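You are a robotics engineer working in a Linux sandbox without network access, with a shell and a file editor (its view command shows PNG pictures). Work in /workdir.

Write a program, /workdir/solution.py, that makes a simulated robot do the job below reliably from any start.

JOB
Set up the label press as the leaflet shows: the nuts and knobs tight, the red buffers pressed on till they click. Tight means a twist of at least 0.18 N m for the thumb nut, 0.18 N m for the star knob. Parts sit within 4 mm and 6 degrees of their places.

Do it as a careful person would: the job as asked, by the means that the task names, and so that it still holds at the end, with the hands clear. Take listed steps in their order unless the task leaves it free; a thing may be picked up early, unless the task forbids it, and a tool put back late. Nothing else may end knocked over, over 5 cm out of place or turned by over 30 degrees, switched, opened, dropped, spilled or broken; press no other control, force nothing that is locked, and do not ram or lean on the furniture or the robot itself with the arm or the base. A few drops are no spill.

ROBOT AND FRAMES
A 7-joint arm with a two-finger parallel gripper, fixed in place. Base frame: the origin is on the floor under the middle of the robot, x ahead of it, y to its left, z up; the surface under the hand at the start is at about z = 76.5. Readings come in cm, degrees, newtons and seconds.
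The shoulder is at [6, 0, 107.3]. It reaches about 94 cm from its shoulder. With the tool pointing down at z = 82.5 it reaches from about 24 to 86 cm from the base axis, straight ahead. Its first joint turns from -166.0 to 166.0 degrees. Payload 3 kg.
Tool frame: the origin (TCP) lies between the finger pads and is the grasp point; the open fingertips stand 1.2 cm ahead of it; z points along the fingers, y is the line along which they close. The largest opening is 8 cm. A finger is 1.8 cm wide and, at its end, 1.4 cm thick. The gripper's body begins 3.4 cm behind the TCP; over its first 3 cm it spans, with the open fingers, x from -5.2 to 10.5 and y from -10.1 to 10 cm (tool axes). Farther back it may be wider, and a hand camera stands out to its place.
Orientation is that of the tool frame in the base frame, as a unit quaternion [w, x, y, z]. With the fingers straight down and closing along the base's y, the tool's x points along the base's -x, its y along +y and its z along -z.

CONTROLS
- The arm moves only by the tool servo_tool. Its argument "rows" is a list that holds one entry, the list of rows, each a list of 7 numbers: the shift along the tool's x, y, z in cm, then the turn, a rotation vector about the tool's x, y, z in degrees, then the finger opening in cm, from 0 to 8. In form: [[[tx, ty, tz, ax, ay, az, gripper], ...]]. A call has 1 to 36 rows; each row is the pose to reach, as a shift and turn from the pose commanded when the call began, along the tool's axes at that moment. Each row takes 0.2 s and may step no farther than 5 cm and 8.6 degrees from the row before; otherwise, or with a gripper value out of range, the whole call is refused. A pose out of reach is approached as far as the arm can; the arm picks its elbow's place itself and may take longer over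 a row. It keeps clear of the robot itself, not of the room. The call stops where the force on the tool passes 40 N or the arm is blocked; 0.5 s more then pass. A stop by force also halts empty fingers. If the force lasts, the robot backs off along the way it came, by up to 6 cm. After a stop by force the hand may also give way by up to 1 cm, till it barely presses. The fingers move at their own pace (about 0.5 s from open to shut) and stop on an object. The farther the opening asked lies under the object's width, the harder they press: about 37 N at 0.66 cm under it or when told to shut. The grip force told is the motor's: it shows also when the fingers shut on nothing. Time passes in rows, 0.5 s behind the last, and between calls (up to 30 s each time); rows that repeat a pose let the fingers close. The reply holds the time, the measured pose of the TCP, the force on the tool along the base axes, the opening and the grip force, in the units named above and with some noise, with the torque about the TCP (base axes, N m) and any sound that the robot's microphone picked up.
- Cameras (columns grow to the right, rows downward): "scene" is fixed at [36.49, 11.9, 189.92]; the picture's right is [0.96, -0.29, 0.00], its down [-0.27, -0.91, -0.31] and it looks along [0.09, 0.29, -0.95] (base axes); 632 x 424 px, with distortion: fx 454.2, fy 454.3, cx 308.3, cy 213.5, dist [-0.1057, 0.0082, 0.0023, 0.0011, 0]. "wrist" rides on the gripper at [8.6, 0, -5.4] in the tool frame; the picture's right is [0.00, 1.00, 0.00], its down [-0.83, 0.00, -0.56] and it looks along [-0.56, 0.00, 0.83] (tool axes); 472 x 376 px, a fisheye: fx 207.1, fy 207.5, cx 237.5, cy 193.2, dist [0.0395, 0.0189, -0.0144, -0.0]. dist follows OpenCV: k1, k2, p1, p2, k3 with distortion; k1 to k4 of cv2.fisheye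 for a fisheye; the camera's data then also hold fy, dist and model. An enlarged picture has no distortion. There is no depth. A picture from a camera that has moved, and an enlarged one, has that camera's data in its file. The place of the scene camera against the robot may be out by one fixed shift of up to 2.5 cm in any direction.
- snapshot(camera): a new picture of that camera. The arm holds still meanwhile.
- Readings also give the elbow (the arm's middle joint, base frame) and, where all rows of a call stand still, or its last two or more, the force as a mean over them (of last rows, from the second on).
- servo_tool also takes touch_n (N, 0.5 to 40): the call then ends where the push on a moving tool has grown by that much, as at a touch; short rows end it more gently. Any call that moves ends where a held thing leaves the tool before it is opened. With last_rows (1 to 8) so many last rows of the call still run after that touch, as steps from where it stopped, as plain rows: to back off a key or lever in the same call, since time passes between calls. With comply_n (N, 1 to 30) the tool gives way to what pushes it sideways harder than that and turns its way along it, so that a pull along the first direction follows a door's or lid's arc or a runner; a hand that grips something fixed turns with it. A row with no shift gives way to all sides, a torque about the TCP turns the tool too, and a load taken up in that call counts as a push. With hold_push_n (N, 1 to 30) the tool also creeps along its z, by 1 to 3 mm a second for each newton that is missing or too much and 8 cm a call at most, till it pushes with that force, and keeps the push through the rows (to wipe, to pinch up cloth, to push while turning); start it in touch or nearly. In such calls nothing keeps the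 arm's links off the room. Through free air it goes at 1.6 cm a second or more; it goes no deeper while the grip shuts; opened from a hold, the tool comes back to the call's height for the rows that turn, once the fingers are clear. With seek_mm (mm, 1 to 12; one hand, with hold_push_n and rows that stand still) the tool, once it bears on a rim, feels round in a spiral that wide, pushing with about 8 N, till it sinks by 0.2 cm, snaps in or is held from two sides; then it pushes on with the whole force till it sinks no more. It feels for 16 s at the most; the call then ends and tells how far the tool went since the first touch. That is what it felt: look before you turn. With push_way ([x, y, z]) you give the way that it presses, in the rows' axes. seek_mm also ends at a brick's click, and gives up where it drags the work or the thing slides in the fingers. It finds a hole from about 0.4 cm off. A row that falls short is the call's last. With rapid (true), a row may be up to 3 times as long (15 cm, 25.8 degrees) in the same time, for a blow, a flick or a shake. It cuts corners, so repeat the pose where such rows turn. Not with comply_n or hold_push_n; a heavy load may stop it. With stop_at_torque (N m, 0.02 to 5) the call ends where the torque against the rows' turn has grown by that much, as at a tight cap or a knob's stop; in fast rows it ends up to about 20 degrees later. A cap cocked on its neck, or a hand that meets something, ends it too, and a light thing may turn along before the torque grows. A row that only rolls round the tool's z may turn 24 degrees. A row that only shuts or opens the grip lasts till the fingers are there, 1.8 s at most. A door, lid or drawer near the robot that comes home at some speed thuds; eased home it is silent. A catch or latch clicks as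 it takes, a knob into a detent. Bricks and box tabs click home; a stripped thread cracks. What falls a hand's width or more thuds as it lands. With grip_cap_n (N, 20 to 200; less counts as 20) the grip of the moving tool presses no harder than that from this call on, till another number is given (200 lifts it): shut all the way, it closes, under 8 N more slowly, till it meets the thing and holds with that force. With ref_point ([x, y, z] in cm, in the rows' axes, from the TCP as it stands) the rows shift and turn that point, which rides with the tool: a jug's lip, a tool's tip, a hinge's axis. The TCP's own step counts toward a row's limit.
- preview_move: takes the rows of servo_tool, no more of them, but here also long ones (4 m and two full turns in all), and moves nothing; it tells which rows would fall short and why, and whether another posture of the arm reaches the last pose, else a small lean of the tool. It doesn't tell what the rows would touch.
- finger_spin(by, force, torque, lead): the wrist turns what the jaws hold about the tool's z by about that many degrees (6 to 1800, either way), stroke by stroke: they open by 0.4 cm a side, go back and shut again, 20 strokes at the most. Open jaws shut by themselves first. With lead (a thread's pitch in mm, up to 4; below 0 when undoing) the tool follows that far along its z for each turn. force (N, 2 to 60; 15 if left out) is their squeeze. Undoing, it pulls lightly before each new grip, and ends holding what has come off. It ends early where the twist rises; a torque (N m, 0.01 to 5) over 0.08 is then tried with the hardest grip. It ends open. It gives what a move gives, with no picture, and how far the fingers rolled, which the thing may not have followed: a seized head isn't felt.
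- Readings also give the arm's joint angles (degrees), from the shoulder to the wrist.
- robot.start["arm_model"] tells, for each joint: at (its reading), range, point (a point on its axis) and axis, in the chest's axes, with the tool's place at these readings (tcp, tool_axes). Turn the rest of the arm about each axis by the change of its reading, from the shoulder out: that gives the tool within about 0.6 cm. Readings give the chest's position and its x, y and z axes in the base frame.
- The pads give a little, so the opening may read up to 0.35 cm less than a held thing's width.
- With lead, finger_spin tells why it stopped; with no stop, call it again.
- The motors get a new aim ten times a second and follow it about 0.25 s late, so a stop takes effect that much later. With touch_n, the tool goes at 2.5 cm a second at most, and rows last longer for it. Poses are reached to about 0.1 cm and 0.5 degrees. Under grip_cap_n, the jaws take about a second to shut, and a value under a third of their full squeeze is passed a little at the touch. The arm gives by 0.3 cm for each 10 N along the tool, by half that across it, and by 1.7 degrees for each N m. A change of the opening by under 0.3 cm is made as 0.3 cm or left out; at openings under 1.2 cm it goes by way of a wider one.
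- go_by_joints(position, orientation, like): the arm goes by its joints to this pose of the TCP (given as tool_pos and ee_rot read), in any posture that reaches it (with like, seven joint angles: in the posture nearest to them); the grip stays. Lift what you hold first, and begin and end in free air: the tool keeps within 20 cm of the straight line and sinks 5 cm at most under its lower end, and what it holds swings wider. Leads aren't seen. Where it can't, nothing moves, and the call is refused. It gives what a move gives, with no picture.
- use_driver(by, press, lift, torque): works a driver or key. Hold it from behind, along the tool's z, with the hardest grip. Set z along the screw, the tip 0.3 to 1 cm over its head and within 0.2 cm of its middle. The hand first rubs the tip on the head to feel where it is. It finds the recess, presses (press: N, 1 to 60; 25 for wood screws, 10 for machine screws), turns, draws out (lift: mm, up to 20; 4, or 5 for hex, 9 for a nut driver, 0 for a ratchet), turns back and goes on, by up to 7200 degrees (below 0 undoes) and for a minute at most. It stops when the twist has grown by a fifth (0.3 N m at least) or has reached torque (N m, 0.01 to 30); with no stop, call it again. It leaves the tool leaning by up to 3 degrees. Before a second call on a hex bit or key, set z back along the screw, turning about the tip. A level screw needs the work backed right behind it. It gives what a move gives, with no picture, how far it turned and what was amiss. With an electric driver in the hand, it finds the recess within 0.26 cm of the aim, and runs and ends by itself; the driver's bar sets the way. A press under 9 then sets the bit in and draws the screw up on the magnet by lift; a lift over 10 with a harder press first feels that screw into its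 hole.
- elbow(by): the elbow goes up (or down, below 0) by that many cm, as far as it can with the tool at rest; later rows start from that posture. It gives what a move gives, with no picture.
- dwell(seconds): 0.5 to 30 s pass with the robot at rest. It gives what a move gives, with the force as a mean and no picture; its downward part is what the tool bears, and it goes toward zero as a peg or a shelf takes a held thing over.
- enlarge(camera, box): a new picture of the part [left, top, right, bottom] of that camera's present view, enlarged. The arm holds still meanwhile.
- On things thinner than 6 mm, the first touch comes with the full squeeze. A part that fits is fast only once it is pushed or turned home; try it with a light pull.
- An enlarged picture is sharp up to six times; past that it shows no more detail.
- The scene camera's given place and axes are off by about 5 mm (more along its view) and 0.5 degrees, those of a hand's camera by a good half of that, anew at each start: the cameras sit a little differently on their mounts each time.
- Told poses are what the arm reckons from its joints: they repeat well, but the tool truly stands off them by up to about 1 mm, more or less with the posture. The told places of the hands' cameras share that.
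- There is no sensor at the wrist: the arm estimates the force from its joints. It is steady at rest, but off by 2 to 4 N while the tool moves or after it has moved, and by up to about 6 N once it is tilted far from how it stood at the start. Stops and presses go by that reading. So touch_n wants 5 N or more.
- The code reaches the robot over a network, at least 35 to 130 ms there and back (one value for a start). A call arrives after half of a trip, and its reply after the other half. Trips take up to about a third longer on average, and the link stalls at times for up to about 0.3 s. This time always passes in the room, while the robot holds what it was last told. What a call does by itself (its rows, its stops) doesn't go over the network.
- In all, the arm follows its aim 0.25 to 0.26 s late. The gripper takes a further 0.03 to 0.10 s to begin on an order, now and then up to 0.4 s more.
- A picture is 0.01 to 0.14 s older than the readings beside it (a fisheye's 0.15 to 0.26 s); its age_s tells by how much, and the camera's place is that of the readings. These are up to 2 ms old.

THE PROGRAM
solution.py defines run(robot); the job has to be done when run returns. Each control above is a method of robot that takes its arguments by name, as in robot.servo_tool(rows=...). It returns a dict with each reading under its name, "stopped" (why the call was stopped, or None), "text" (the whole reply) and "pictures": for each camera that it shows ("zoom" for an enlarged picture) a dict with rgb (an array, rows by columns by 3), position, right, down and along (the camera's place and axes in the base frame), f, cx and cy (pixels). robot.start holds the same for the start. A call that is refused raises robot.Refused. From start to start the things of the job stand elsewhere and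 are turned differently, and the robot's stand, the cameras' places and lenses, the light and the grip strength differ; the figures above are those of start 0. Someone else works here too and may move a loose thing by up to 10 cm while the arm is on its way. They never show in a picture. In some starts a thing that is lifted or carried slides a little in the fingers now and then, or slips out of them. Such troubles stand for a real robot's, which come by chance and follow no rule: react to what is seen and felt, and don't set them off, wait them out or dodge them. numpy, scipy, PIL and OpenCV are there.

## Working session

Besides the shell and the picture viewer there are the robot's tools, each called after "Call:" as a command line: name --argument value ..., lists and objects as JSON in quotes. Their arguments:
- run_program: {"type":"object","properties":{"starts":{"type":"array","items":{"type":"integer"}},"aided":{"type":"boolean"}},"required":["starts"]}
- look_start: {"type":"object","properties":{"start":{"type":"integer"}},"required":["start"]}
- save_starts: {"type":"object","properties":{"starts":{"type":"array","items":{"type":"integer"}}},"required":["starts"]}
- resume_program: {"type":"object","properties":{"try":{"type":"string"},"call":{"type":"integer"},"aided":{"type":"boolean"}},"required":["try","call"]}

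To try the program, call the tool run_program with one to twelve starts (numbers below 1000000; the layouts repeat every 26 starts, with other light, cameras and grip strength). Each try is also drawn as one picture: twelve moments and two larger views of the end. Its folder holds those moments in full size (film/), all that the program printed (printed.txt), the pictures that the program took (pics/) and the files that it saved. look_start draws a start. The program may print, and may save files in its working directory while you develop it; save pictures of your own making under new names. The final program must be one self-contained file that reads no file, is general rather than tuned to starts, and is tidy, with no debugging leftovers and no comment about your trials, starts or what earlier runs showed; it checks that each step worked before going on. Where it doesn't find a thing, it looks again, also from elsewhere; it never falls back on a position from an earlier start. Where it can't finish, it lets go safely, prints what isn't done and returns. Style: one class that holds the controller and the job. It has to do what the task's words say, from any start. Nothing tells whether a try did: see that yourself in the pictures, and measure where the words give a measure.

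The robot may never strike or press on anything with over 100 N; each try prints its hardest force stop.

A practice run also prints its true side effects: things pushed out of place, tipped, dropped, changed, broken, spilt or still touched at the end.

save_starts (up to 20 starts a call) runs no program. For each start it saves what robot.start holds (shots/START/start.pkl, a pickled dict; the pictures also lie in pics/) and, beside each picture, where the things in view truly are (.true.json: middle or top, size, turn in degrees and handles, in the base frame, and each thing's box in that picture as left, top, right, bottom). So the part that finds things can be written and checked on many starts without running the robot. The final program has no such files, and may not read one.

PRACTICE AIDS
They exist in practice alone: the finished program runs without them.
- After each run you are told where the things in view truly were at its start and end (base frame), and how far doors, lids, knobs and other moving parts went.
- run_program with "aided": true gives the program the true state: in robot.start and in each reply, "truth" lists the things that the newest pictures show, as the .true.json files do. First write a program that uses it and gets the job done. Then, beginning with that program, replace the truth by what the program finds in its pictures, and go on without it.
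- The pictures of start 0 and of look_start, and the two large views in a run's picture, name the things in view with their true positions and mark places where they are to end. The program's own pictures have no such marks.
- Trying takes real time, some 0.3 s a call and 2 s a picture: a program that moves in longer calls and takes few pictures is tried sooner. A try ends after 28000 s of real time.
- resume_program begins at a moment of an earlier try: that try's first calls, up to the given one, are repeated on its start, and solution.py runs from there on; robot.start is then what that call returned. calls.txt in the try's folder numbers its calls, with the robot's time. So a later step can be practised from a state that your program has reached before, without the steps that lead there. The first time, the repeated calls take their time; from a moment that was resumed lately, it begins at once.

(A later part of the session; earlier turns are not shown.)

Call:
run_program --starts '[28,36,27,31,33,35,52,55,58,61,64,67]' --aided true

```text
start 28: the program ran to its end; ended at 1237 s after 639 calls; force stops 0; side effects: none; picture: runs/019_start28/film.png
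truly, at the start (base frame, cm): bearing block middle [85.7, 27.3, 76.0], turned 41.0 degrees; bearing strap middle [69.9, -9.1, 75.0], turned 164.0 degrees; guide peg middle [81.0, 10.1, 77.2], turned -122.0 degrees; bearing block middle [70.5, 35.2, 76.0], turned -136.0 degrees; bearing strap middle [57.1, 17.6, 75.0], turned -113.0 degrees; guide peg middle [65.6, 39.4, 77.2], turned 69.0 degrees; hinge arm middle [17.7, 47.3, 76.4], turned 24.0 degrees; label platen middle [68.5, 18.3, 75.3], turned -40.0 degrees; label screen middle [27.9, 72.4, 75.3], turned 23.0 degrees; screen clamp middle [1.5, 60.4, 75.0], turned -79.0 degrees; label squeegee middle [76.2, -1.5, 77.2], turned -137.0 degrees; sealed ink pot middle [87.3, 11.6, 76.6], turned -170.0 degrees; thumb nut middle [48.9, 10.4, 75.2], turned 70.0 degrees; rubber buffer middle [53.7, 12.1, 75.4], turned -114.0 degrees; thumb nut middle [67.5, -1.6, 75.2], turned -52.0 degrees; rubber buffer middle [43.5, 7.1, 75.4], turned 23.0 degrees
truly, at the end (base frame, cm): bearing block middle [42.4, 47.4, 78.0], turned 135.0 degrees; bearing strap middle [23.3, 53.1, 75.0], turned -120.0 degrees; guide peg middle [81.0, 10.1, 77.2], turned -122.0 degrees; bearing block middle [54.4, 35.4, 78.0], turned 134.0 degrees; bearing strap middle [54.5, 35.4, 80.0], turned -45.0 degrees; guide peg middle [65.6, 39.4, 77.2], turned 69.0 degrees; hinge arm middle [46.5, 39.5, 79.6], turned -45.0 degrees; label platen middle [68.5, 18.3, 75.3], turned -40.0 degrees; label screen middle [27.9, 72.4, 75.3], turned 23.0 degrees; screen clamp middle [1.5, 60.4, 75.0], turned -79.0 degrees; label squeegee middle [76.2, -1.5, 77.2], turned -137.0 degrees; sealed ink pot middle [87.3, 11.6, 76.6], turned -170.0 degrees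; thumb nut middle [48.9, 10.4, 75.2], turned 70.0 degrees; rubber buffer middle [53.7, 12.1, 75.4], turned -114.0 degrees; thumb nut middle [67.5, -1.6, 75.2], turned -52.0 degrees; rubber buffer middle [43.5, 7.1, 75.4], turned 23.0 degrees
Setback: the arm did not get where it was sent
Setback: the strap did not go on
Setback: the strap did not go on
Setback: the strap did not go on
Setback: the strap did not go on
Setback: the strap did not go on
Setback: the strap did not go on
Setback: the strap did not go on
Setback: the strap did not go on
Setback: the strap did not go on
Setback: the strap did not go on
Setback: the strap did not go on
Not done: strap, strap, nut, nut, platen, buffer, buffer, peg, peg, screen, clamp, knob, knob, pot, squeegee

start 36: the program ran to its end; ended at 426 s after 396 calls; force stops 0; side effects: none; picture: runs/019_start36/film.png
truly, at the start (base frame, cm): bearing block middle [49.6, 16.2, 76.0], turned -105.0 degrees; bearing strap middle [65.3, 9.5, 75.0], turned 39.0 degrees; guide peg middle [73.3, 12.2, 77.2], turned -34.0 degrees; bearing block middle [46.4, 58.7, 76.0], turned 178.0 degrees; bearing strap middle [60.2, 0.7, 75.0], turned -112.0 degrees; guide peg middle [51.7, 27.2, 77.2], turned -19.0 degrees; hinge arm middle [4.6, 60.0, 76.4], turned -54.0 degrees; label platen middle [59.3, 29.6, 75.3], turned -44.0 degrees; label screen middle [18.1, 80.2, 75.3], turned -36.0 degrees; screen clamp middle [25.8, 67.4, 75.0], turned 41.0 degrees; label squeegee middle [74.4, 38.8, 77.2], turned 19.0 degrees; sealed ink pot middle [76.2, 18.9, 76.6], turned 56.0 degrees; thumb nut middle [53.8, 20.1, 75.2], turned 31.0 degrees; rubber buffer middle [49.2, 5.7, 75.4], turned 63.0 degrees; thumb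 nut middle [56.0, 46.6, 75.2], turned 64.0 degrees; rubber buffer middle [66.6, 23.3, 75.4], turned -25.0 degrees
truly, at the end (base frame, cm): bearing block middle [47.3, 42.4, 78.0], turned -45.0 degrees; bearing strap middle [35.4, 54.5, 80.0], turned 135.0 degrees; guide peg middle [73.3, 12.2, 77.2], turned -34.0 degrees; bearing block middle [35.3, 54.4, 78.0], turned 135.0 degrees; bearing strap middle [47.4, 42.5, 80.0], turned -45.0 degrees; guide peg middle [51.7, 27.2, 77.2], turned -19.0 degrees; hinge arm middle [39.4, 46.5, 79.6], turned -45.0 degrees; label platen middle [59.3, 29.6, 75.3], turned -44.0 degrees; label screen middle [18.1, 80.2, 75.3], turned -36.0 degrees; screen clamp middle [25.8, 67.4, 75.0], turned 41.0 degrees; label squeegee middle [74.4, 38.8, 77.2], turned 19.0 degrees; sealed ink pot middle [76.2, 18.9, 76.6], turned 56.0 degrees; thumb nut middle [48.7, 43.8, 81.8], turned -158.0 degrees; rubber buffer middle [49.2, 5.7, 75.4], turned 63.0 degrees; thumb nut middle [56.0, 46.6, 75.2], turned 64.0 degrees; rubber buffer middle [66.6, 23.3, 75.4], turned -25.0 degrees
Setback: the block slipped out of the fingers
Setback: CHAOS slip
Setback: the arm finds no way to where it has to go
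Setback: the arm finds no way to where it has to go
Setback: the arm finds no way to where it has to go
Setback: the arm finds no way to where it has to go
Setback: the arm finds no way to where it has to go
Setback: the arm finds no way to where it has to go
Setback: the arm finds no way to where it has to go
Setback: the arm finds no way to where it has to go
Setback: the arm finds no way to where it has to go
Setback: the arm finds no way to where it has to go
Setback: the arm finds no way to where it has to go
Setback: the arm finds no way to where it has to go
Not done: nut, nut, platen, buffer, buffer, peg, peg, screen, clamp, knob, knob, pot, squeegee

start 27: the program ran to its end; ended at 3185 s after 1638 calls; force stops 0; side effects: none; picture: runs/019_start27/film.png
truly, at the start (base frame, cm): bearing block middle [78.0, 37.8, 76.0], turned 52.0 degrees; bearing strap middle [55.4, 6.9, 75.0], turned 58.0 degrees; guide peg middle [44.1, 17.9, 77.2], turned -166.0 degrees; bearing block middle [47.7, 23.2, 76.0], turned -155.0 degrees; bearing strap middle [71.3, 8.9, 75.0], turned -73.0 degrees; guide peg middle [67.8, 23.1, 77.2], turned 166.0 degrees; hinge arm middle [6.2, 62.4, 76.4], turned -45.0 degrees; label platen middle [57.6, 15.2, 75.3], turned -50.0 degrees; label screen middle [17.9, 82.2, 75.3], turned 156.0 degrees; screen clamp middle [3.6, 53.1, 75.0], turned -45.0 degrees; label squeegee middle [70.1, 40.8, 77.2], turned -136.0 degrees; sealed ink pot middle [81.7, 13.2, 76.6], turned 162.0 degrees; thumb nut middle [31.5, 21.1, 75.2], turned 147.0 degrees; rubber buffer middle [68.4, 3.5, 75.4], turned -146.0 degrees; thumb nut middle [64.3, 0.3, 75.2], turned -111.0 degrees; rubber buffer middle [54.6, 29.7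, 75.4], turned 86.0 degrees
truly, at the end (base frame, cm): bearing block middle [78.0, 37.8, 76.0], turned 52.0 degrees; bearing strap middle [55.4, 6.9, 75.0], turned 58.0 degrees; guide peg middle [44.1, 17.9, 77.2], turned -166.0 degrees; bearing block middle [47.4, 42.4, 78.0], turned 135.0 degrees; bearing strap middle [71.3, 8.9, 75.0], turned -73.0 degrees; guide peg middle [67.8, 23.1, 77.2], turned 166.0 degrees; hinge arm middle [6.2, 62.4, 76.4], turned -45.0 degrees; label platen middle [57.6, 15.2, 75.3], turned -50.0 degrees; label screen middle [17.9, 82.2, 75.3], turned 156.0 degrees; screen clamp middle [3.6, 53.1, 75.0], turned -45.0 degrees; label squeegee middle [70.1, 40.8, 77.2], turned -136.0 degrees; sealed ink pot middle [81.7, 13.2, 76.6], turned 162.0 degrees; thumb nut middle [31.5, 21.1, 75.2], turned 147.0 degrees; rubber buffer middle [68.4, 3.5, 75.4], turned -146.0 degrees; thumb nut middle [64.3, 0.3, 75.2], turned -111.0 degrees; rubber buffer middle [54.6, 29.7, 75.4], turned 86.0 degrees
Setback: the arm finds no way to where it has to go
Setback: the arm finds no way to where it has to go
Setback: no loose block was found
Setback: the arm finds no way to where it has to go
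Setback: no loose block was found
Setback: no loose block was found
Setback: no loose block was found
Setback: no loose block was found
Setback: no loose block was found
Setback: no loose block was found
Setback: no loose block was found
Setback: no loose block was found
Not done: block, arm, strap, strap, nut, nut, platen, buffer, buffer, peg, peg, screen, clamp, knob, knob, pot, squeegee

start 31: the program ran to its end; ended at 863 s after 669 calls; force stops 1, the hardest at 40 N; side effects: none; picture: runs/019_start31/film.png
truly, at the start (base frame, cm): bearing block middle [66.6, 17.5, 76.0], turned 5.0 degrees; bearing strap middle [57.6, 8.8, 75.0], turned -69.0 degrees; guide peg middle [76.6, 36.2, 77.2], turned -144.0 degrees; bearing block middle [92.6, 11.3, 76.0], turned 11.0 degrees; bearing strap middle [90.0, 1.6, 75.0], turned 58.0 degrees; guide peg middle [72.4, 39.9, 77.2], turned 73.0 degrees; hinge arm middle [25.9, 56.0, 76.4], turned 146.0 degrees; label platen middle [74.6, 20.2, 75.3], turned -45.0 degrees; label screen middle [34.8, 71.8, 75.3], turned -50.0 degrees; screen clamp middle [10.0, 54.2, 75.0], turned -16.0 degrees; label squeegee middle [67.4, 38.6, 77.2], turned 141.0 degrees; sealed ink pot middle [88.3, 31.9, 76.6], turned -179.0 degrees; thumb nut middle [69.7, 1.8, 75.2], turned 140.0 degrees; rubber buffer middle [75.2, 11.8, 75.4], turned -30.0 degrees; thumb nut middle [42.6, 17.3, 75.2], turned -67.0 degrees; rubber buffer middle [61.4, 14.2, 75.4], turned 35.0 degrees
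truly, at the end (base frame, cm): bearing block middle [61.5, 35.4, 78.0], turned -45.0 degrees; bearing strap middle [49.5, 47.4, 80.0], turned 136.0 degrees; guide peg middle [76.6, 36.2, 77.2], turned -144.0 degrees; bearing block middle [49.4, 47.4, 78.0], turned -45.0 degrees; bearing strap middle [61.5, 35.4, 80.0], turned 135.0 degrees; guide peg middle [72.4, 39.9, 77.2], turned 73.0 degrees; hinge arm middle [53.5, 39.6, 79.6], turned -45.0 degrees; label platen middle [74.6, 20.2, 75.3], turned -45.0 degrees; label screen middle [34.8, 71.8, 75.3], turned -50.0 degrees; screen clamp middle [10.0, 54.2, 75.0], turned -16.0 degrees; label squeegee middle [67.4, 38.6, 77.2], turned 141.0 degrees; sealed ink pot middle [88.3, 31.9, 76.6], turned -179.0 degrees; thumb nut middle [62.8, 36.7, 81.8], turned -77.0 degrees; rubber buffer middle [75.2, 11.8, 75.4], turned -30.0 degrees; thumb nut middle [42.6, 17.3, 75.2], turned -67.0 degrees; rubber buffer middle [61.4, 14.2, 75.4], turned 35.0 degrees
Setback: the arm finds no way to where it has to go
Setback: the arm finds no way to where it has to go
Setback: the arm finds no way to where it has to go
Setback: CHAOS slip
Setback: the arm finds no way to where it has to go
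Setback: the arm finds no way to where it has to go
Setback: the arm finds no way to where it has to go
Setback: the arm finds no way to where it has to go
Setback: the arm finds no way to where it has to go
Setback: the arm finds no way to where it has to go
Setback: the arm finds no way to where it has to go
Setback: the arm finds no way to where it has to go
Setback: the arm finds no way to where it has to go
Setback: the arm finds no way to where it has to go
Setback: the arm finds no way to where it has to go
Setback: the arm finds no way to where it has to go
Not done: nut, nut, platen, buffer, buffer, peg, peg, screen, clamp, knob, knob, pot, squeegee

start 33: the program ran to its end; ended at 500 s after 435 calls; force stops 0; side effects: none; picture: runs/019_start33/film.png
truly, at the start (base frame, cm): bearing block middle [61.7, 39.2, 76.0], turned -104.0 degrees; bearing strap middle [76.7, 12.5, 75.0], turned 154.0 degrees; guide peg middle [41.7, 13.9, 77.2], turned 80.0 degrees; bearing block middle [58.4, -3.3, 76.0], turned 152.0 degrees; bearing strap middle [52.7, 0.0, 75.0], turned -64.0 degrees; guide peg middle [76.2, 36.9, 77.2], turned -86.0 degrees; hinge arm middle [7.9, 54.8, 76.4], turned -51.0 degrees; label platen middle [59.9, 17.2, 75.3], turned -53.0 degrees; label screen middle [25.1, 71.5, 75.3], turned -30.0 degrees; screen clamp middle [3.6, 47.2, 75.0], turned 130.0 degrees; label squeegee middle [77.9, 31.9, 77.2], turned -115.0 degrees; sealed ink pot middle [56.2, 7.9, 76.6], turned -15.0 degrees; thumb nut middle [51.0, 12.8, 75.2], turned -178.0 degrees; rubber buffer middle [70.4, 9.8, 75.4], turned -72.0 degrees; thumb nut middle [67.2, 4.7, 75.2], turned -36.0 degrees; rubber buffer middle [36.2, 9.2, 75.4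], turned 65.0 degrees
truly, at the end (base frame, cm): bearing block middle [35.3, 47.4, 78.0], turned -44.0 degrees; bearing strap middle [47.4, 35.4, 80.0], turned 136.0 degrees; guide peg middle [41.7, 13.9, 77.2], turned 80.0 degrees; bearing block middle [47.4, 35.3, 78.0], turned 135.0 degrees; bearing strap middle [35.4, 47.4, 80.0], turned 135.0 degrees; guide peg middle [76.2, 36.9, 77.2], turned -86.0 degrees; hinge arm middle [39.5, 39.4, 79.6], turned -45.0 degrees; label platen middle [59.9, 17.2, 75.3], turned -53.0 degrees; label screen middle [25.1, 71.5, 75.3], turned -30.0 degrees; screen clamp middle [3.6, 47.2, 75.0], turned 130.0 degrees; label squeegee middle [77.9, 31.9, 77.2], turned -115.0 degrees; sealed ink pot middle [56.2, 7.9, 76.6], turned -15.0 degrees; thumb nut middle [48.7, 36.7, 81.8], turned -51.0 degrees; rubber buffer middle [70.4, 9.8, 75.4], turned -72.0 degrees; thumb nut middle [67.2, 4.7, 75.2], turned -36.0 degrees; rubber buffer middle [36.2, 9.2, 75.4], turned 65.0 degrees
Setback: CHAOS slip
Setback: the arm finds no way to where it has to go
Setback: the arm finds no way to where it has to go
Setback: the arm finds no way to where it has to go
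Setback: the arm finds no way to where it has to go
Setback: the arm finds no way to where it has to go
Setback: the arm finds no way to where it has to go
Setback: the arm finds no way to where it has to go
Setback: the arm finds no way to where it has to go
Setback: the arm finds no way to where it has to go
Setback: the arm finds no way to where it has to go
Setback: the arm finds no way to where it has to go
Setback: the arm finds no way to where it has to go
Not done: nut, nut, platen, buffer, buffer, peg, peg, screen, clamp, knob, knob, pot, squeegee

start 35: the program ran to its end; ended at 533 s after 448 calls; force stops 0; side effects: none; picture: runs/019_start35/film.png
truly, at the start (base frame, cm): bearing block middle [38.6, 13.7, 76.0], turned -101.0 degrees; bearing strap middle [54.7, 9.3, 75.0], turned 52.0 degrees; guide peg middle [43.7, 55.7, 75.2], turned 137.0 degrees; bearing block middle [63.3, 0.6, 76.0], turned 5.0 degrees; bearing strap middle [67.8, 7.6, 75.0], turned 143.0 degrees; guide peg middle [67.6, 39.5, 77.2], turned 63.0 degrees; hinge arm middle [6.9, 62.5, 76.4], turned -42.0 degrees; label platen middle [58.6, 28.4, 75.3], turned 138.0 degrees; label screen middle [20.1, 71.2, 75.3], turned -43.0 degrees; screen clamp middle [6.4, 51.7, 75.0], turned -41.0 degrees; label squeegee middle [80.6, 20.6, 77.2], turned -12.0 degrees; sealed ink pot middle [61.4, 15.7, 76.6], turned 115.0 degrees; thumb nut middle [67.1, 20.6, 75.2], turned -126.0 degrees; rubber buffer middle [44.2, 9.9, 75.4], turned 37.0 degrees; thumb nut middle [48.5, 6.9, 75.2], turned 169.0 degrees; rubber buffer middle [30.3, 22.4, 75.4], turned -67.0 degrees
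truly, at the end (base frame, cm): bearing block middle [47.4, 42.4, 78.0], turned -45.0 degrees; bearing strap middle [35.4, 54.5, 80.0], turned 135.0 degrees; guide peg middle [43.7, 55.7, 75.2], turned 137.0 degrees; bearing block middle [35.3, 54.4, 78.0], turned 135.0 degrees; bearing strap middle [47.4, 42.4, 80.0], turned 136.0 degrees; guide peg middle [67.6, 39.5, 77.2], turned 63.0 degrees; hinge arm middle [39.4, 46.6, 79.6], turned -45.0 degrees; label platen middle [58.6, 28.4, 75.3], turned 138.0 degrees; label screen middle [20.1, 71.3, 75.3], turned -43.0 degrees; screen clamp middle [6.4, 51.7, 75.0], turned -41.0 degrees; label squeegee middle [80.6, 20.6, 77.2], turned -12.0 degrees; sealed ink pot middle [61.4, 15.7, 76.6], turned 115.0 degrees; thumb nut middle [67.1, 20.6, 75.2], turned -126.0 degrees; rubber buffer middle [44.2, 9.9, 75.4], turned 37.0 degrees; thumb nut middle [48.7, 43.8, 81.8], turned -69.0 degrees; rubber buffer middle [30.3, 22.4, 75.4], turned -67.0 degrees
Setback: CHAOS slip
Setback: CHAOS slip
Setback: the arm finds no way to where it has to go
Setback: the arm finds no way to where it has to go
Setback: the arm finds no way to where it has to go
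Setback: the arm finds no way to where it has to go
Setback: the arm finds no way to where it has to go
Setback: the arm finds no way to where it has to go
Setback: the arm finds no way to where it has to go
Setback: the arm finds no way to where it has to go
Setback: the arm finds no way to where it has to go
Setback: the arm finds no way to where it has to go
Setback: the arm finds no way to where it has to go
Setback: the arm finds no way to where it has to go
Not done: nut, nut, platen, buffer, buffer, peg, peg, screen, clamp, knob, knob, pot, squeegee

start 52: the program ran to its end; ended at 735 s after 555 calls; force stops 0; side effects: none; picture: runs/019_start52/film.png
truly, at the start (base frame, cm): bearing block middle [61.4, 51.8, 76.0], turned 68.0 degrees; bearing strap middle [69.8, 1.9, 75.0], turned -103.0 degrees; guide peg middle [64.8, 32.5, 77.2], turned -33.0 degrees; bearing block middle [66.7, 23.2, 76.0], turned -10.0 degrees; bearing strap middle [86.8, 35.6, 75.0], turned 89.0 degrees; guide peg middle [47.4, 61.1, 77.2], turned -95.0 degrees; hinge arm middle [6.4, 70.4, 76.4], turned -52.0 degrees; label platen middle [57.2, 26.9, 75.3], turned 56.0 degrees; label screen middle [23.5, 83.1, 75.3], turned -115.0 degrees; screen clamp middle [7.3, 55.9, 75.0], turned -66.0 degrees; label squeegee middle [70.1, 15.9, 77.2], turned -149.0 degrees; sealed ink pot middle [72.2, 44.7, 76.6], turned 18.0 degrees; thumb nut middle [22.1, 38.2, 75.2], turned 50.0 degrees; rubber buffer middle [31.0, 29.9, 75.4], turned 84.0 degrees; thumb nut middle [77.6, 7.0, 75.2], turned -170.0 degrees; rubber buffer middle [45.1, 21.1, 75.4], turned 155.0 degrees
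truly, at the end (base frame, cm): bearing block middle [50.9, 46.0, 78.0], turned 135.0 degrees; bearing strap middle [50.9, 45.9, 80.0], turned -45.0 degrees; guide peg middle [64.8, 32.5, 77.2], turned -33.0 degrees; bearing block middle [38.8, 58.0, 78.0], turned -45.0 degrees; bearing strap middle [38.9, 57.9, 80.0], turned -45.0 degrees; guide peg middle [47.4, 61.1, 77.2], turned -95.0 degrees; hinge arm middle [42.9, 50.2, 79.6], turned -45.0 degrees; label platen middle [57.2, 26.9, 75.3], turned 56.0 degrees; label screen middle [23.5, 83.1, 75.3], turned -115.0 degrees; screen clamp middle [7.3, 55.9, 75.0], turned -66.0 degrees; label squeegee middle [70.1, 15.9, 77.2], turned -149.0 degrees; sealed ink pot middle [72.2, 44.7, 76.6], turned 18.0 degrees; thumb nut middle [16.5, 58.7, 75.2], turned 127.0 degrees; rubber buffer middle [31.0, 29.9, 75.4], turned 84.0 degrees; thumb nut middle [52.3, 47.3, 81.8], turned -23.0 degrees; rubber buffer middle [45.1, 21.1, 75.4], turned 155.0 degrees
Setback: the arm finds no way to where it has to go
Setback: CHAOS slip
Setback: the nut is not where it was
Setback: CHAOS slip
Setback: the arm finds no way to where it has to go
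Setback: the arm finds no way to where it has to go
Setback: the arm finds no way to where it has to go
Setback: the arm finds no way to where it has to go
Setback: the arm finds no way to where it has to go
Setback: the arm finds no way to where it has to go
Setback: the arm finds no way to where it has to go
Setback: the arm finds no way to where it has to go
Setback: the arm finds no way to where it has to go
Setback: the arm finds no way to where it has to go
Setback: the arm finds no way to where it has to go
Setback: the arm finds no way to where it has to go
Not done: nut, nut, platen, buffer, buffer, peg, peg, screen, clamp, knob, knob, pot, squeegee

start 55: the program ran to its end; ended at 555 s after 449 calls; force stops 1, the hardest at 40 N; side effects: none; picture: runs/019_start55/film.png
truly, at the start (base frame, cm): bearing block middle [46.0, 16.7, 76.0], turned 180.0 degrees; bearing strap middle [52.3, 22.7, 75.0], turned 132.0 degrees; guide peg middle [61.9, 43.6, 77.2], turned -114.0 degrees; bearing block middle [49.6, 8.4, 76.0], turned -72.0 degrees; bearing strap middle [80.0, 31.7, 75.0], turned -106.0 degrees; guide peg middle [45.0, 61.2, 77.2], turned 10.0 degrees; hinge arm middle [5.1, 65.4, 76.4], turned -44.0 degrees; label platen middle [61.3, 27.3, 75.3], turned -41.0 degrees; label screen middle [27.2, 81.4, 75.3], turned 71.0 degrees; screen clamp middle [-1.8, 58.0, 75.0], turned -15.0 degrees; label squeegee middle [69.8, 2.4, 77.2], turned -156.0 degrees; sealed ink pot middle [66.4, 15.9, 76.6], turned 74.0 degrees; thumb nut middle [53.2, 49.4, 75.2], turned -59.0 degrees; rubber buffer middle [39.5, 13.8, 75.4], turned 7.0 degrees; thumb nut middle [43.2, 22.1, 75.2], turned 137.0 degrees; rubber buffer middle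 [74.8, 44.3, 75.4], turned -163.0 degrees
truly, at the end (base frame, cm): bearing block middle [35.3, 54.4, 78.0], turned 135.0 degrees; bearing strap middle [47.4, 42.4, 80.0], turned 135.0 degrees; guide peg middle [61.9, 43.6, 77.2], turned -114.0 degrees; bearing block middle [47.4, 42.4, 78.0], turned -45.0 degrees; bearing strap middle [35.3, 54.5, 80.0], turned -45.0 degrees; guide peg middle [45.0, 61.2, 77.2], turned 10.0 degrees; hinge arm middle [39.5, 46.5, 79.6], turned -45.0 degrees; label platen middle [61.3, 27.3, 75.3], turned -41.0 degrees; label screen middle [27.2, 81.4, 75.3], turned 71.0 degrees; screen clamp middle [-1.8, 58.0, 75.0], turned -15.0 degrees; label squeegee middle [69.8, 2.4, 77.2], turned -156.0 degrees; sealed ink pot middle [66.4, 15.9, 76.6], turned 74.0 degrees; thumb nut middle [53.2, 49.4, 75.2], turned -59.0 degrees; rubber buffer middle [39.5, 13.8, 75.4], turned 7.0 degrees; thumb nut middle [48.7, 43.8, 81.8], turned -23.0 degrees; rubber buffer middle [74.8, 44.3, 75.4], turned -163.0 degrees
Setback: CHAOS slip
Setback: CHAOS slip
Setback: the arm finds no way to where it has to go
Setback: the arm finds no way to where it has to go
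Setback: the arm finds no way to where it has to go
Setback: the arm finds no way to where it has to go
Setback: the arm finds no way to where it has to go
Setback: the arm finds no way to where it has to go
Setback: the arm finds no way to where it has to go
Setback: the arm finds no way to where it has to go
Setback: the arm finds no way to where it has to go
Setback: the arm finds no way to where it has to go
Setback: the arm finds no way to where it has to go
Setback: the arm finds no way to where it has to go
Not done: nut, nut, platen, buffer, buffer, peg, peg, screen, clamp, knob, knob, pot, squeegee

start 58: the program ran to its end; ended at 579 s after 488 calls; force stops 0; side effects: none; picture: runs/019_start58/film.png
truly, at the start (base frame, cm): bearing block middle [66.4, -8.5, 76.0], turned 91.0 degrees; bearing strap middle [80.4, 28.1, 75.0], turned 152.0 degrees; guide peg middle [62.7, 40.6, 77.2], turned -126.0 degrees; bearing block middle [88.6, 32.7, 76.0], turned 131.0 degrees; bearing strap middle [57.4, 3.0, 75.0], turned 77.0 degrees; guide peg middle [77.2, 14.5, 77.2], turned 142.0 degrees; hinge arm middle [16.0, 53.8, 76.4], turned -40.0 degrees; label platen middle [66.0, 17.7, 75.3], turned -86.0 degrees; label screen middle [26.4, 69.6, 75.3], turned -37.0 degrees; screen clamp middle [2.3, 52.5, 75.0], turned -70.0 degrees; label squeegee middle [77.4, 0.9, 77.2], turned -123.0 degrees; sealed ink pot middle [71.4, 8.6, 76.6], turned -58.0 degrees; thumb nut middle [85.9, 21.7, 75.2], turned 155.0 degrees; rubber buffer middle [54.0, 10.6, 75.4], turned 164.0 degrees; thumb nut middle [64.7, 35.6, 75.2], turned 139.0 degrees; rubber buffer middle [66.0, 2.8, 75.4], turned 3.0 degrees
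truly, at the end (base frame, cm): bearing block middle [54.4, 35.3, 78.0], turned 135.0 degrees; bearing strap middle [54.5, 35.4, 80.0], turned 135.0 degrees; guide peg middle [64.5, 50.7, 75.2], turned -110.0 degrees; bearing block middle [42.4, 47.4, 78.0], turned 135.0 degrees; bearing strap middle [42.4, 47.3, 80.0], turned -46.0 degrees; guide peg middle [77.2, 14.5, 77.2], turned 142.0 degrees; hinge arm middle [46.6, 39.4, 79.6], turned -45.0 degrees; label platen middle [66.0, 17.7, 75.3], turned -86.0 degrees; label screen middle [26.4, 69.6, 75.3], turned -37.0 degrees; screen clamp middle [2.3, 52.5, 75.0], turned -70.0 degrees; label squeegee middle [77.4, 0.9, 77.2], turned -123.0 degrees; sealed ink pot middle [71.4, 8.6, 76.6], turned -58.0 degrees; thumb nut middle [85.9, 21.7, 75.2], turned 155.0 degrees; rubber buffer middle [54.0, 10.6, 75.4], turned 164.0 degrees; thumb nut middle [55.8, 36.7, 81.8], turned -122.0 degrees; rubber buffer middle [66.0, 2.8, 75.4], turned 3.0 degrees
Setback: the arm finds no way to where it has to go
Setback: the block slipped out of the fingers
Setback: CHAOS slip
Setback: the arm finds no way to where it has to go
Setback: the arm finds no way to where it has to go
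Setback: the arm finds no way to where it has to go
Setback: the arm finds no way to where it has to go
Setback: the arm finds no way to where it has to go
Setback: the arm finds no way to where it has to go
Setback: the arm finds no way to where it has to go
Setback: the arm finds no way to where it has to go
Setback: the arm finds no way to where it has to go
Setback: the arm finds no way to where it has to go
Setback: the arm finds no way to where it has to go
Setback: the arm finds no way to where it has to go
Not done: nut, nut, platen, buffer, buffer, peg, peg, screen, clamp, knob, knob, pot, squeegee

start 61: the program ran to its end; ended at 525 s after 460 calls; force stops 0; side effects: none; picture: runs/019_start61/film.png
truly, at the start (base frame, cm): bearing block middle [38.6, 13.7, 76.0], turned -101.0 degrees; bearing strap middle [54.7, 9.3, 75.0], turned 52.0 degrees; guide peg middle [43.7, 55.7, 75.2], turned 137.0 degrees; bearing block middle [63.3, 0.6, 76.0], turned 5.0 degrees; bearing strap middle [67.8, 7.6, 75.0], turned 143.0 degrees; guide peg middle [67.6, 39.5, 77.2], turned 63.0 degrees; hinge arm middle [6.9, 62.5, 76.4], turned -42.0 degrees; label platen middle [58.6, 28.4, 75.3], turned 138.0 degrees; label screen middle [20.0, 71.2, 75.3], turned -43.0 degrees; screen clamp middle [6.4, 51.7, 75.0], turned -41.0 degrees; label squeegee middle [80.6, 20.6, 77.2], turned -12.0 degrees; sealed ink pot middle [61.4, 15.7, 76.6], turned 115.0 degrees; thumb nut middle [67.1, 20.6, 75.2], turned -126.0 degrees; rubber buffer middle [44.2, 9.9, 75.4], turned 37.0 degrees; thumb nut middle [48.4, 6.9, 75.2], turned 169.0 degrees; rubber buffer middle [30.3, 22.4, 75.4], turned -67.0 degrees
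truly, at the end (base frame, cm): bearing block middle [47.3, 42.4, 78.0], turned -45.0 degrees; bearing strap middle [35.4, 54.5, 80.0], turned 135.0 degrees; guide peg middle [43.7, 55.7, 75.2], turned 137.0 degrees; bearing block middle [35.3, 54.4, 78.0], turned 135.0 degrees; bearing strap middle [47.4, 42.5, 80.0], turned 135.0 degrees; guide peg middle [67.6, 39.5, 77.2], turned 63.0 degrees; hinge arm middle [39.5, 46.5, 79.6], turned -45.0 degrees; label platen middle [58.6, 28.4, 75.3], turned 138.0 degrees; label screen middle [20.0, 71.2, 75.3], turned -43.0 degrees; screen clamp middle [6.4, 51.7, 75.0], turned -41.0 degrees; label squeegee middle [80.6, 20.6, 77.2], turned -12.0 degrees; sealed ink pot middle [61.4, 15.7, 76.6], turned 115.0 degrees; thumb nut middle [67.1, 20.6, 75.2], turned -126.0 degrees; rubber buffer middle [44.2, 9.9, 75.4], turned 37.0 degrees; thumb nut middle [48.7, 43.8, 81.8], turned -71.0 degrees; rubber buffer middle [30.3, 22.4, 75.4], turned -67.0 degrees
Setback: the strap is not where it was
Setback: CHAOS slip
Setback: the arm finds no way to where it has to go
Setback: the arm finds no way to where it has to go
Setback: the arm finds no way to where it has to go
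Setback: the arm finds no way to where it has to go
Setback: the arm finds no way to where it has to go
Setback: the arm finds no way to where it has to go
Setback: the arm finds no way to where it has to go
Setback: the arm finds no way to where it has to go
Setback: the arm finds no way to where it has to go
Setback: the arm finds no way to where it has to go
Setback: the arm finds no way to where it has to go
Setback: the arm finds no way to where it has to go
Not done: nut, nut, platen, buffer, buffer, peg, peg, screen, clamp, knob, knob, pot, squeegee

start 64: the program ran to its end; ended at 630 s after 495 calls; force stops 0; side effects: none; picture: runs/019_start64/film.png
truly, at the start (base frame, cm): bearing block middle [53.1, 13.7, 76.0], turned 108.0 degrees; bearing strap middle [81.5, 10.1, 75.0], turned 88.0 degrees; guide peg middle [58.6, 51.4, 77.2], turned -17.0 degrees; bearing block middle [42.4, 18.4, 76.0], turned -115.0 degrees; bearing strap middle [79.5, -0.2, 75.0], turned 55.0 degrees; guide peg middle [76.2, 5.5, 77.2], turned 124.0 degrees; hinge arm middle [17.6, 55.5, 76.4], turned -43.0 degrees; label platen middle [69.6, 23.8, 75.3], turned -36.0 degrees; label screen middle [27.0, 78.8, 75.3], turned -15.0 degrees; screen clamp middle [15.3, 44.9, 75.0], turned 145.0 degrees; label squeegee middle [75.9, 17.5, 77.2], turned -141.0 degrees; sealed ink pot middle [88.4, 34.3, 76.6], turned 155.0 degrees; thumb nut middle [70.8, 37.7, 75.2], turned -22.0 degrees; rubber buffer middle [61.0, 13.8, 75.4], turned -43.0 degrees; thumb nut middle [65.2, 0.7, 75.2], turned -79.0 degrees; rubber buffer middle [59.9, 20.5, 75.4], turned -59.0 degrees
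truly, at the end (base frame, cm): bearing block middle [58.0, 38.8, 78.0], turned 135.0 degrees; bearing strap middle [46.0, 50.9, 80.0], turned -45.0 degrees; guide peg middle [58.6, 51.4, 77.2], turned -17.0 degrees; bearing block middle [45.9, 50.9, 78.0], turned -45.0 degrees; bearing strap middle [58.0, 38.9, 80.0], turned 135.0 degrees; guide peg middle [76.2, 5.5, 77.2], turned 124.0 degrees; hinge arm middle [50.1, 43.0, 79.6], turned -45.0 degrees; label platen middle [69.6, 23.8, 75.3], turned -36.0 degrees; label screen middle [27.0, 78.8, 75.3], turned -15.0 degrees; screen clamp middle [15.3, 44.9, 75.0], turned 145.0 degrees; label squeegee middle [75.9, 17.5, 77.2], turned -141.0 degrees; sealed ink pot middle [88.4, 34.3, 76.6], turned 155.0 degrees; thumb nut middle [59.3, 40.2, 81.8], turned -122.0 degrees; rubber buffer middle [61.0, 13.8, 75.4], turned -43.0 degrees; thumb nut middle [65.2, 0.7, 75.2], turned -79.0 degrees; rubber buffer middle [59.9, 20.5, 75.4], turned -59.0 degrees
Setback: the arm finds no way to where it has to go
Setback: CHAOS slip
Setback: the arm finds no way to where it has to go
Setback: the arm finds no way to where it has to go
Setback: the arm finds no way to where it has to go
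Setback: the arm finds no way to where it has to go
Setback: the arm finds no way to where it has to go
Setback: the arm finds no way to where it has to go
Setback: the arm finds no way to where it has to go
Setback: the arm finds no way to where it has to go
Setback: the arm finds no way to where it has to go
Setback: the arm finds no way to where it has to go
Setback: the arm finds no way to where it has to go
Setback: the arm finds no way to where it has to go
Not done: nut, nut, platen, buffer, buffer, peg, peg, screen, clamp, knob, knob, pot, squeegee

start 67: the program ran to its end; ended at 555 s after 479 calls; force stops 0; side effects: none; picture: runs/019_start67/film.png
truly, at the start (base frame, cm): bearing block middle [82.4, 14.7, 76.0], turned -49.0 degrees; bearing strap middle [56.1, 19.3, 75.0], turned 158.0 degrees; guide peg middle [62.6, 42.1, 77.2], turned -89.0 degrees; bearing block middle [57.9, -5.2, 76.0], turned -120.0 degrees; bearing strap middle [65.0, 5.2, 75.0], turned 61.0 degrees; guide peg middle [68.0, 39.1, 77.2], turned -126.0 degrees; hinge arm middle [11.9, 59.5, 76.4], turned -53.0 degrees; label platen middle [63.2, 26.2, 75.3], turned -44.0 degrees; label screen middle [28.4, 78.6, 75.3], turned -148.0 degrees; screen clamp middle [4.1, 52.6, 75.0], turned -62.0 degrees; label squeegee middle [84.1, 38.5, 77.2], turned -43.0 degrees; sealed ink pot middle [60.3, 13.4, 76.6], turned -74.0 degrees; thumb nut middle [46.4, 14.3, 75.2], turned -101.0 degrees; rubber buffer middle [52.7, 0.5, 75.4], turned 97.0 degrees; thumb nut middle [72.9, 11.5, 75.2], turned 93.0 degrees; rubber buffer middle [49.3, 4.5, 75.4], turned -6.0 degrees
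truly, at the end (base frame, cm): bearing block middle [50.9, 38.9, 78.0], turned -45.0 degrees; bearing strap middle [51.0, 38.9, 80.0], turned 135.0 degrees; guide peg middle [62.6, 42.1, 77.2], turned -89.0 degrees; bearing block middle [38.8, 50.9, 78.0], turned -45.0 degrees; bearing strap middle [38.9, 50.9, 80.0], turned 135.0 degrees; guide peg middle [68.0, 39.1, 77.2], turned -126.0 degrees; hinge arm middle [42.9, 43.1, 79.6], turned -45.0 degrees; label platen middle [63.2, 26.2, 75.3], turned -44.0 degrees; label screen middle [28.4, 78.6, 75.3], turned -148.0 degrees; screen clamp middle [4.1, 52.6, 75.0], turned -62.0 degrees; label squeegee middle [84.1, 38.5, 77.2], turned -43.0 degrees; sealed ink pot middle [60.3, 13.4, 76.6], turned -74.0 degrees; thumb nut middle [46.4, 14.3, 75.2], turned -101.0 degrees; rubber buffer middle [52.7, 0.5, 75.4], turned 97.0 degrees; thumb nut middle [52.2, 40.3, 81.8], turned -136.0 degrees; rubber buffer middle [49.3, 4.5, 75.4], turned -6.0 degrees
Setback: the block slipped out of the fingers
Setback: the strap slipped out of the fingers
Setback: CHAOS slip
Setback: the arm finds no way to where it has to go
Setback: the arm finds no way to where it has to go
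Setback: the arm finds no way to where it has to go
Setback: the arm finds no way to where it has to go
Setback: the arm finds no way to where it has to go
Setback: the arm finds no way to where it has to go
Setback: the arm finds no way to where it has to go
Setback: the arm finds no way to where it has to go
Setback: the arm finds no way to where it has to go
Setback: the arm finds no way to where it has to go
Setback: the arm finds no way to where it has to go
Setback: the arm finds no way to where it has to go
Not done: nut, nut, platen, buffer, buffer, peg, peg, screen, clamp, knob, knob, pot, squeegee
```

```bash
cd /workdir; for s in 33 36; do grep -n -A8 "TIGHTEN" runs/019_start$s/out.txt | head -12 | cut -c1-330; done; echo; grep -h "preview" runs/019_start*/out.txt | sed 's/.*(row [0-9]*: //' | cut -d';' -f1 | sort | uniq -c; echo; for s in 27 31 52 58 64; do echo == $s; grep -B12 -m1 "no way" runs/019_start$s/out.txt | cut -c1-260 | awk 'NR<=3 || NR>=10'; done
```

```text
79:TIGHTEN 5 t 396.1 call 234
80-   preview 19 would fall short: row 14, 15, 16, 17, 18, 19 (row 14: joint 7 at its end (1 is at the shoulder); short by 0.0 cm and 105.0 degrees; another posture of the arm reaches the last pose) [71.8, 25.6, -30.6, 123.5, 22.1, 36.5, 79.4]
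81-   preview 19 would fall short: row 14, 15, 16, 17, 18, 19 (row 14: joint 7 at its end (1 is at the shoulder); short by 0.0 cm and 105.0 degrees; another posture of the arm reaches the last pose) [71.8, 25.6, -30.6, 123.5, 22.1, 36.5, 79.4]
82-   preview 19 would fall short: row 14, 15, 16, 17, 18, 19 (row 14: joint 7 at its end (1 is at the shoulder); short by 0.0 cm and 98.0 degrees; another posture of the arm reaches the last pose) [71.8, 25.6, -30.6, 123.5, 22.1, 36.5, 79.4]
83-   preview 20 would fall short: row 15, 16, 17, 18, 19, 20 (row 15: joint 7 at its end (1 is at the shoulder); short by 0.0 cm and 98.0 degrees; another posture of the arm reaches the last pose) [71.8, 25.6, -30.6, 123.5, 22.1, 36.5, 79.4]
84-   preview 20 would fall short: row 15, 16, 17, 18, 19, 20 (row 15: joint 7 at its end (1 is at the shoulder); short by 0.0 cm and 98.0 degrees; another posture of the arm reaches the last pose) [71.8, 25.6, -30.6, 123.5, 22.1, 36.5, 79.4]
85-   straightened [42.9, -18.8, 3.0, 137.9, 1.1, 60.5, 45.2] None
86-   preview 30 would fall short: row 27, 28, 29, 30 (row 27: joint 7 at its end (1 is at the shoulder); short by 0.2 cm and 53.0 degrees; another posture of the arm reaches the last pose) [42.9, -18.8, 3.0, 137.9, 1.1, 60.5, 45.2]
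87-   preview 31 would fall short: row 28, 29, 30, 31 (row 28: joint 7 at its end (1 is at the shoulder); short by 0.2 cm and 53.0 degrees; another posture of the arm reaches the last pose) [42.9, -18.8, 3.0, 137.9, 1.1, 60.5, 45.2]
--
92:TIGHTEN 5 t 405.8 call 251
93-   preview 32 would fall short: row 29, 30, 31, 32 (row 29: joint 7 at its end (1 is at the shoulder); short by 0.1 cm and 50.0 degrees; another posture of the arm reaches the last pose) [39.8, 2.5, -2.5, 126.1, 9.4, 63.4, 32.4]
58:TIGHTEN 5 t 313.1 call 195
59-   preview 19 would fall short: row 14, 15, 16, 17, 18, 19 (row 14: joint 7 at its end (1 is at the shoulder); short by 0.0 cm and 108.0 degrees; another posture of the arm reaches the last pose) [76.1, 33.1, -31.6, 112.4, 25.0, 41.7, 75.4]
60-   preview 19 would fall short: row 14, 15, 16, 17, 18, 19 (row 14: joint 2, 7 at its end (1 is at the shoulder); short by 0.2 cm and 99.0 degrees; another posture of the arm reaches the last pose) [76.1, 33.1, -31.6, 112.4, 25.0, 41.7, 75.4]
61-   preview 19 would fall short: row 14, 15, 16, 17, 18, 19 (row 14: joint 2, 7 at its end (1 is at the shoulder); short by 0.3 cm and 107.0 degrees; another posture of the arm reaches the last pose) [76.1, 33.1, -31.6, 112.4, 25.0, 41.7, 75.4]
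62-   preview 20 would fall short: row 15, 16, 17, 18, 19, 20 (row 15: joint 7 at its end (1 is at the shoulder); short by 0.0 cm and 99.0 degrees; another posture of the arm reaches the last pose) [76.1, 33.1, -31.6, 112.4, 25.0, 41.7, 75.4]
63-   preview 20 would fall short: row 15, 16, 17, 18, 19, 20 (row 15: joint 7 at its end (1 is at the shoulder); short by 0.0 cm and 99.0 degrees; another posture of the arm reaches the last pose) [76.1, 33.1, -31.6, 112.4, 25.0, 41.7, 75.4]
64-   straightened [68.6, -18.0, 3.2, 138.3, 1.0, 59.3, 70.8] None
65-   preview 31 would fall short: row 27, 28, 29, 30, 31 (row 27: joint 7 at its end (1 is at the shoulder); short by 0.3 cm and 65.0 degrees; another posture of the arm reaches the last pose) [68.6, -18.0, 3.2, 138.3, 1.0, 59.3, 70.8]
66-   preview 32 would fall short: row 27, 28, 29, 30, 31, 32 (row 27: joint 2, 7 at its end (1 is at the shoulder); short by 0.3 cm and 63.0 degrees; another posture of the arm reaches the last pose) [68.6, -18.0, 3.2, 138.3, 1.0, 59.3, 70.8]
--
71:TIGHTEN 5 t 322.8 call 212
72-   preview 32 would fall short: row 28, 29, 30, 31, 32 (row 28: joint 7 at its end (1 is at the shoulder); short by 0.2 cm and 61.0 degrees; another posture of the arm reaches the last pose) [65.0, -3.5, -5.1, 134.2, 13.9, 57.5, 51.4]

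    131 joint 2, 7 at its end (1 is at the shoulder)
      4 joint 5, 6 at its end (1 is at the shoulder)
   1250 joint 7 at its end (1 is at the shoulder)
      8 the arm is stretched
     32 the arm would meet the robot's body

== 27
   straightened [36.8, -19.2, 3.2, 138.4, 1.1, 60.7, 39.3] None
   preview 24 would fall short: row 14, 15, 16, 17, 18, 19, 20, 21, 22, 23, 24 (row 14: the arm would meet the robot's body; short by 0.4 cm and 126.0 degrees; another posture of the arm reaches the last pose) [49.9, 16.2, -6.4, 104.3, 18.3, 57.2, 94.3]
   preview 25 would fall short: row 15, 16, 17, 18, 19, 20, 21, 22, 23, 24, 25 (row 15: the arm would meet the robot's body; short by 0.4 cm and 121.0 degrees; another posture of the arm reaches the last pose) [49.9, 16.2, -6.4, 104.3, 18.3, 57.2, 94.3]
   preview 22 would fall short: row 15, 16, 17, 18, 19, 20 (row 15: the arm would meet the robot's body; short by 0.3 cm and 82.0 degrees; another posture of the arm reaches the last pose) [37.2, -19.0, 2.7, 138.2, 1.2, 61.0, 39.0]
   preview 22 would fall short: row 15, 16, 17, 18, 19, 20, 21 (row 15: the arm would meet the robot's body; short by 0.3 cm and 75.0 degrees; another posture of the arm reaches the last pose) [37.2, -19.0, 2.7, 138.2, 1.2, 61.0, 39.0]
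   preview 22 would fall short: row 15, 16, 17, 18, 19, 20 (row 15: the arm would meet the robot's body; short by 0.3 cm and 82.0 degrees; another posture of the arm reaches the last pose) [37.2, -19.0, 2.7, 138.2, 1.2, 61.0, 39.0]
Setback: the arm finds no way to where it has to go
== 31
   straightened [68.1, -6.0, -1.0, 134.7, -0.2, 51.1, 67.2] None
   preview 25 would fall short: row 16, 17, 18, 19, 20, 21, 22, 23, 24, 25 (row 16: joint 7 at its end (1 is at the shoulder); short by 0.5 cm and 120.0 degrees; another posture of the arm reaches the last pose) [6.0, 56.1, -24.0, 46.6, 33.7, 83.3, 76.5]
   preview 25 would fall short: row 14, 15, 16, 17, 18, 19, 20, 21, 22, 23, 24, 25 (row 14: joint 7 at its end (1 is at the shoulder); short by 0.4 cm and 106.0 degrees; another posture of the arm reaches the last pose) [6.0, 56.1, -24.0, 46.6, 33.7, 83.3, 76.
   preview 20 would fall short: row 15, 16, 17, 18, 19, 20 (row 15: joint 7 at its end (1 is at the shoulder); short by 0.2 cm and 24.0 degrees; another posture of the arm reaches the last pose) [58.8, -6.0, 8.2, 134.6, 1.2, 51.2, 66.3]
   preview 20 would fall short: row 15, 16, 17, 18, 19, 20 (row 15: joint 2, 7 at its end (1 is at the shoulder); short by 0.2 cm and 26.0 degrees; another posture of the arm reaches the last pose) [58.8, -6.0, 8.2, 134.6, 1.2, 51.2, 66.3]
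   preview 20 would fall short: row 15, 16, 17, 18, 19, 20 (row 15: joint 7 at its end (1 is at the shoulder); short by 0.2 cm and 24.0 degrees; another posture of the arm reaches the last pose) [58.8, -6.0, 8.2, 134.6, 1.2, 51.2, 66.3]
Setback: the arm finds no way to where it has to go
== 52
   straightened [75.7, -13.8, 5.2, 130.4, 1.2, 63.3, 80.3] None
   preview 25 would fall short: row 14, 15, 16, 17, 18, 19, 20, 21, 22, 23, 24 (row 14: joint 7 at its end (1 is at the shoulder); short by 0.6 cm and 134.0 degrees; another posture of the arm reaches the last pose) [30.8, 46.7, -21.3, 60.6, 30.5, 75.5, 88.4]
   preview 26 would fall short: row 14, 15, 16, 17, 18, 19, 20, 21, 22, 23, 24 (row 14: joint 7 at its end (1 is at the shoulder); short by 0.7 cm and 131.0 degrees; another posture of the arm reaches the last pose) [30.8, 46.7, -21.3, 60.6, 30.5, 75.5, 88.4]
   preview 21 would fall short: row 15, 16, 17, 18, 19 (row 15: the arm would meet the robot's body; short by 0.4 cm and 70.0 degrees; another posture of the arm reaches the last pose) [76.2, -13.8, 4.8, 130.5, 1.3, 63.3, 80.4]
   preview 21 would fall short: row 14, 15, 16, 17, 18, 19 (row 14: the arm would meet the robot's body; short by 0.4 cm and 92.0 degrees; another posture of the arm reaches the last pose) [76.2, -13.8, 4.8, 130.5, 1.3, 63.3, 80.4]
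   preview 22 would fall short: row 15, 16, 17, 18, 19, 20 (row 15: the arm would meet the robot's body; short by 0.4 cm and 92.0 degrees; another posture of the arm reaches the last pose) [76.2, -13.8, 4.8, 130.5, 1.3, 63.3, 80.4]
Setback: the arm finds no way to where it has to go
== 58
   straightened [63.0, -6.8, 9.2, 134.5, 1.5, 51.9, 70.9] None
   preview 25 would fall short: row 14, 15, 16, 17, 18, 19, 20, 21, 22, 23 (row 14: joint 7 at its end (1 is at the shoulder); short by 0.6 cm and 127.0 degrees; another posture of the arm reaches the last pose) [24.8, 42.6, -22.3, 68.1, 30.3, 71.5, 90.2]
   preview 25 would fall short: row 14, 15, 16, 17, 18, 19, 20, 21, 22, 23, 24 (row 14: joint 7 at its end (1 is at the shoulder); short by 0.6 cm and 134.0 degrees; another posture of the arm reaches the last pose) [24.8, 42.6, -22.3, 68.1, 30.3, 71.5, 90.2]
   preview 20 would fall short: row 15, 16, 17, 18, 19 (row 15: joint 2, 7 at its end (1 is at the shoulder); short by 0.3 cm and 61.0 degrees; another posture of the arm reaches the last pose) [65.7, -6.6, 6.7, 134.4, 0.9, 52.1, 71.5]
   preview 20 would fall short: row 15, 16, 17, 18 (row 15: joint 2, 7 at its end (1 is at the shoulder); short by 0.2 cm and 52.0 degrees; another posture of the arm reaches the last pose) [65.7, -6.6, 6.7, 134.4, 0.9, 52.1, 71.5]
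   preview 20 would fall short: row 15, 16, 17, 18 (row 15: joint 2, 7 at its end (1 is at the shoulder); short by 0.2 cm and 52.0 degrees; another posture of the arm reaches the last pose) [65.7, -6.6, 6.7, 134.4, 0.9, 52.1, 71.5]
Setback: the arm finds no way to where it has to go
== 64
   preview 28 would fall short: row 16, 17, 18, 19, 20, 21, 22, 23, 24, 25, 26, 27, 28 (row 16: joint 7 at its end (1 is at the shoulder); short by 0.5 cm and 130.0 degrees; another posture of the arm reaches the last pose) [19.2, 59.6, -19.9, 37.4, 31.1, 83.4
   preview 27 would fall short: row 16, 17, 18, 19, 20, 21, 22, 23, 24, 25, 26, 27 (row 16: joint 7 at its end (1 is at the shoulder); short by 0.5 cm and 133.0 degrees; another posture of the arm reaches the last pose) [19.2, 59.6, -19.9, 37.4, 31.1, 83.4, 96
   preview 25 would fall short: row 4, 5, 6, 7, 8, 14, 15, 16, 17, 18, 19, 20, 21, 22, 23, 24, 25 (row 4: the arm is stretched; short by 0.3 cm and 4.0 degrees; another posture of the arm reaches the last pose) [19.2, 59.6, -19.9, 37.4, 31.1, 83.4, 96.0]
   preview 20 would fall short: row 14, 15, 16, 17, 18, 19, 20 (row 14: joint 2, 7 at its end (1 is at the shoulder); short by 0.4 cm and 60.0 degrees; another posture of the arm reaches the last pose) [50.6, -3.3, 7.5, 123.7, 0.6, 59.4, 58.0]
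   preview 20 would fall short: row 14, 15, 16, 17, 18, 19, 20 (row 14: joint 7 at its end (1 is at the shoulder); short by 0.2 cm and 58.0 degrees; another posture of the arm reaches the last pose) [50.6, -3.3, 7.5, 123.7, 0.6, 59.4, 58.0]
   preview 21 would fall short: row 15, 16, 17, 18, 19, 20, 21 (row 15: joint 7 at its end (1 is at the shoulder); short by 0.2 cm and 58.0 degrees; another posture of the arm reaches the last pose) [50.6, -3.3, 7.5, 123.7, 0.6, 59.4, 58.0]
Setback: the arm finds no way to where it has to go
```

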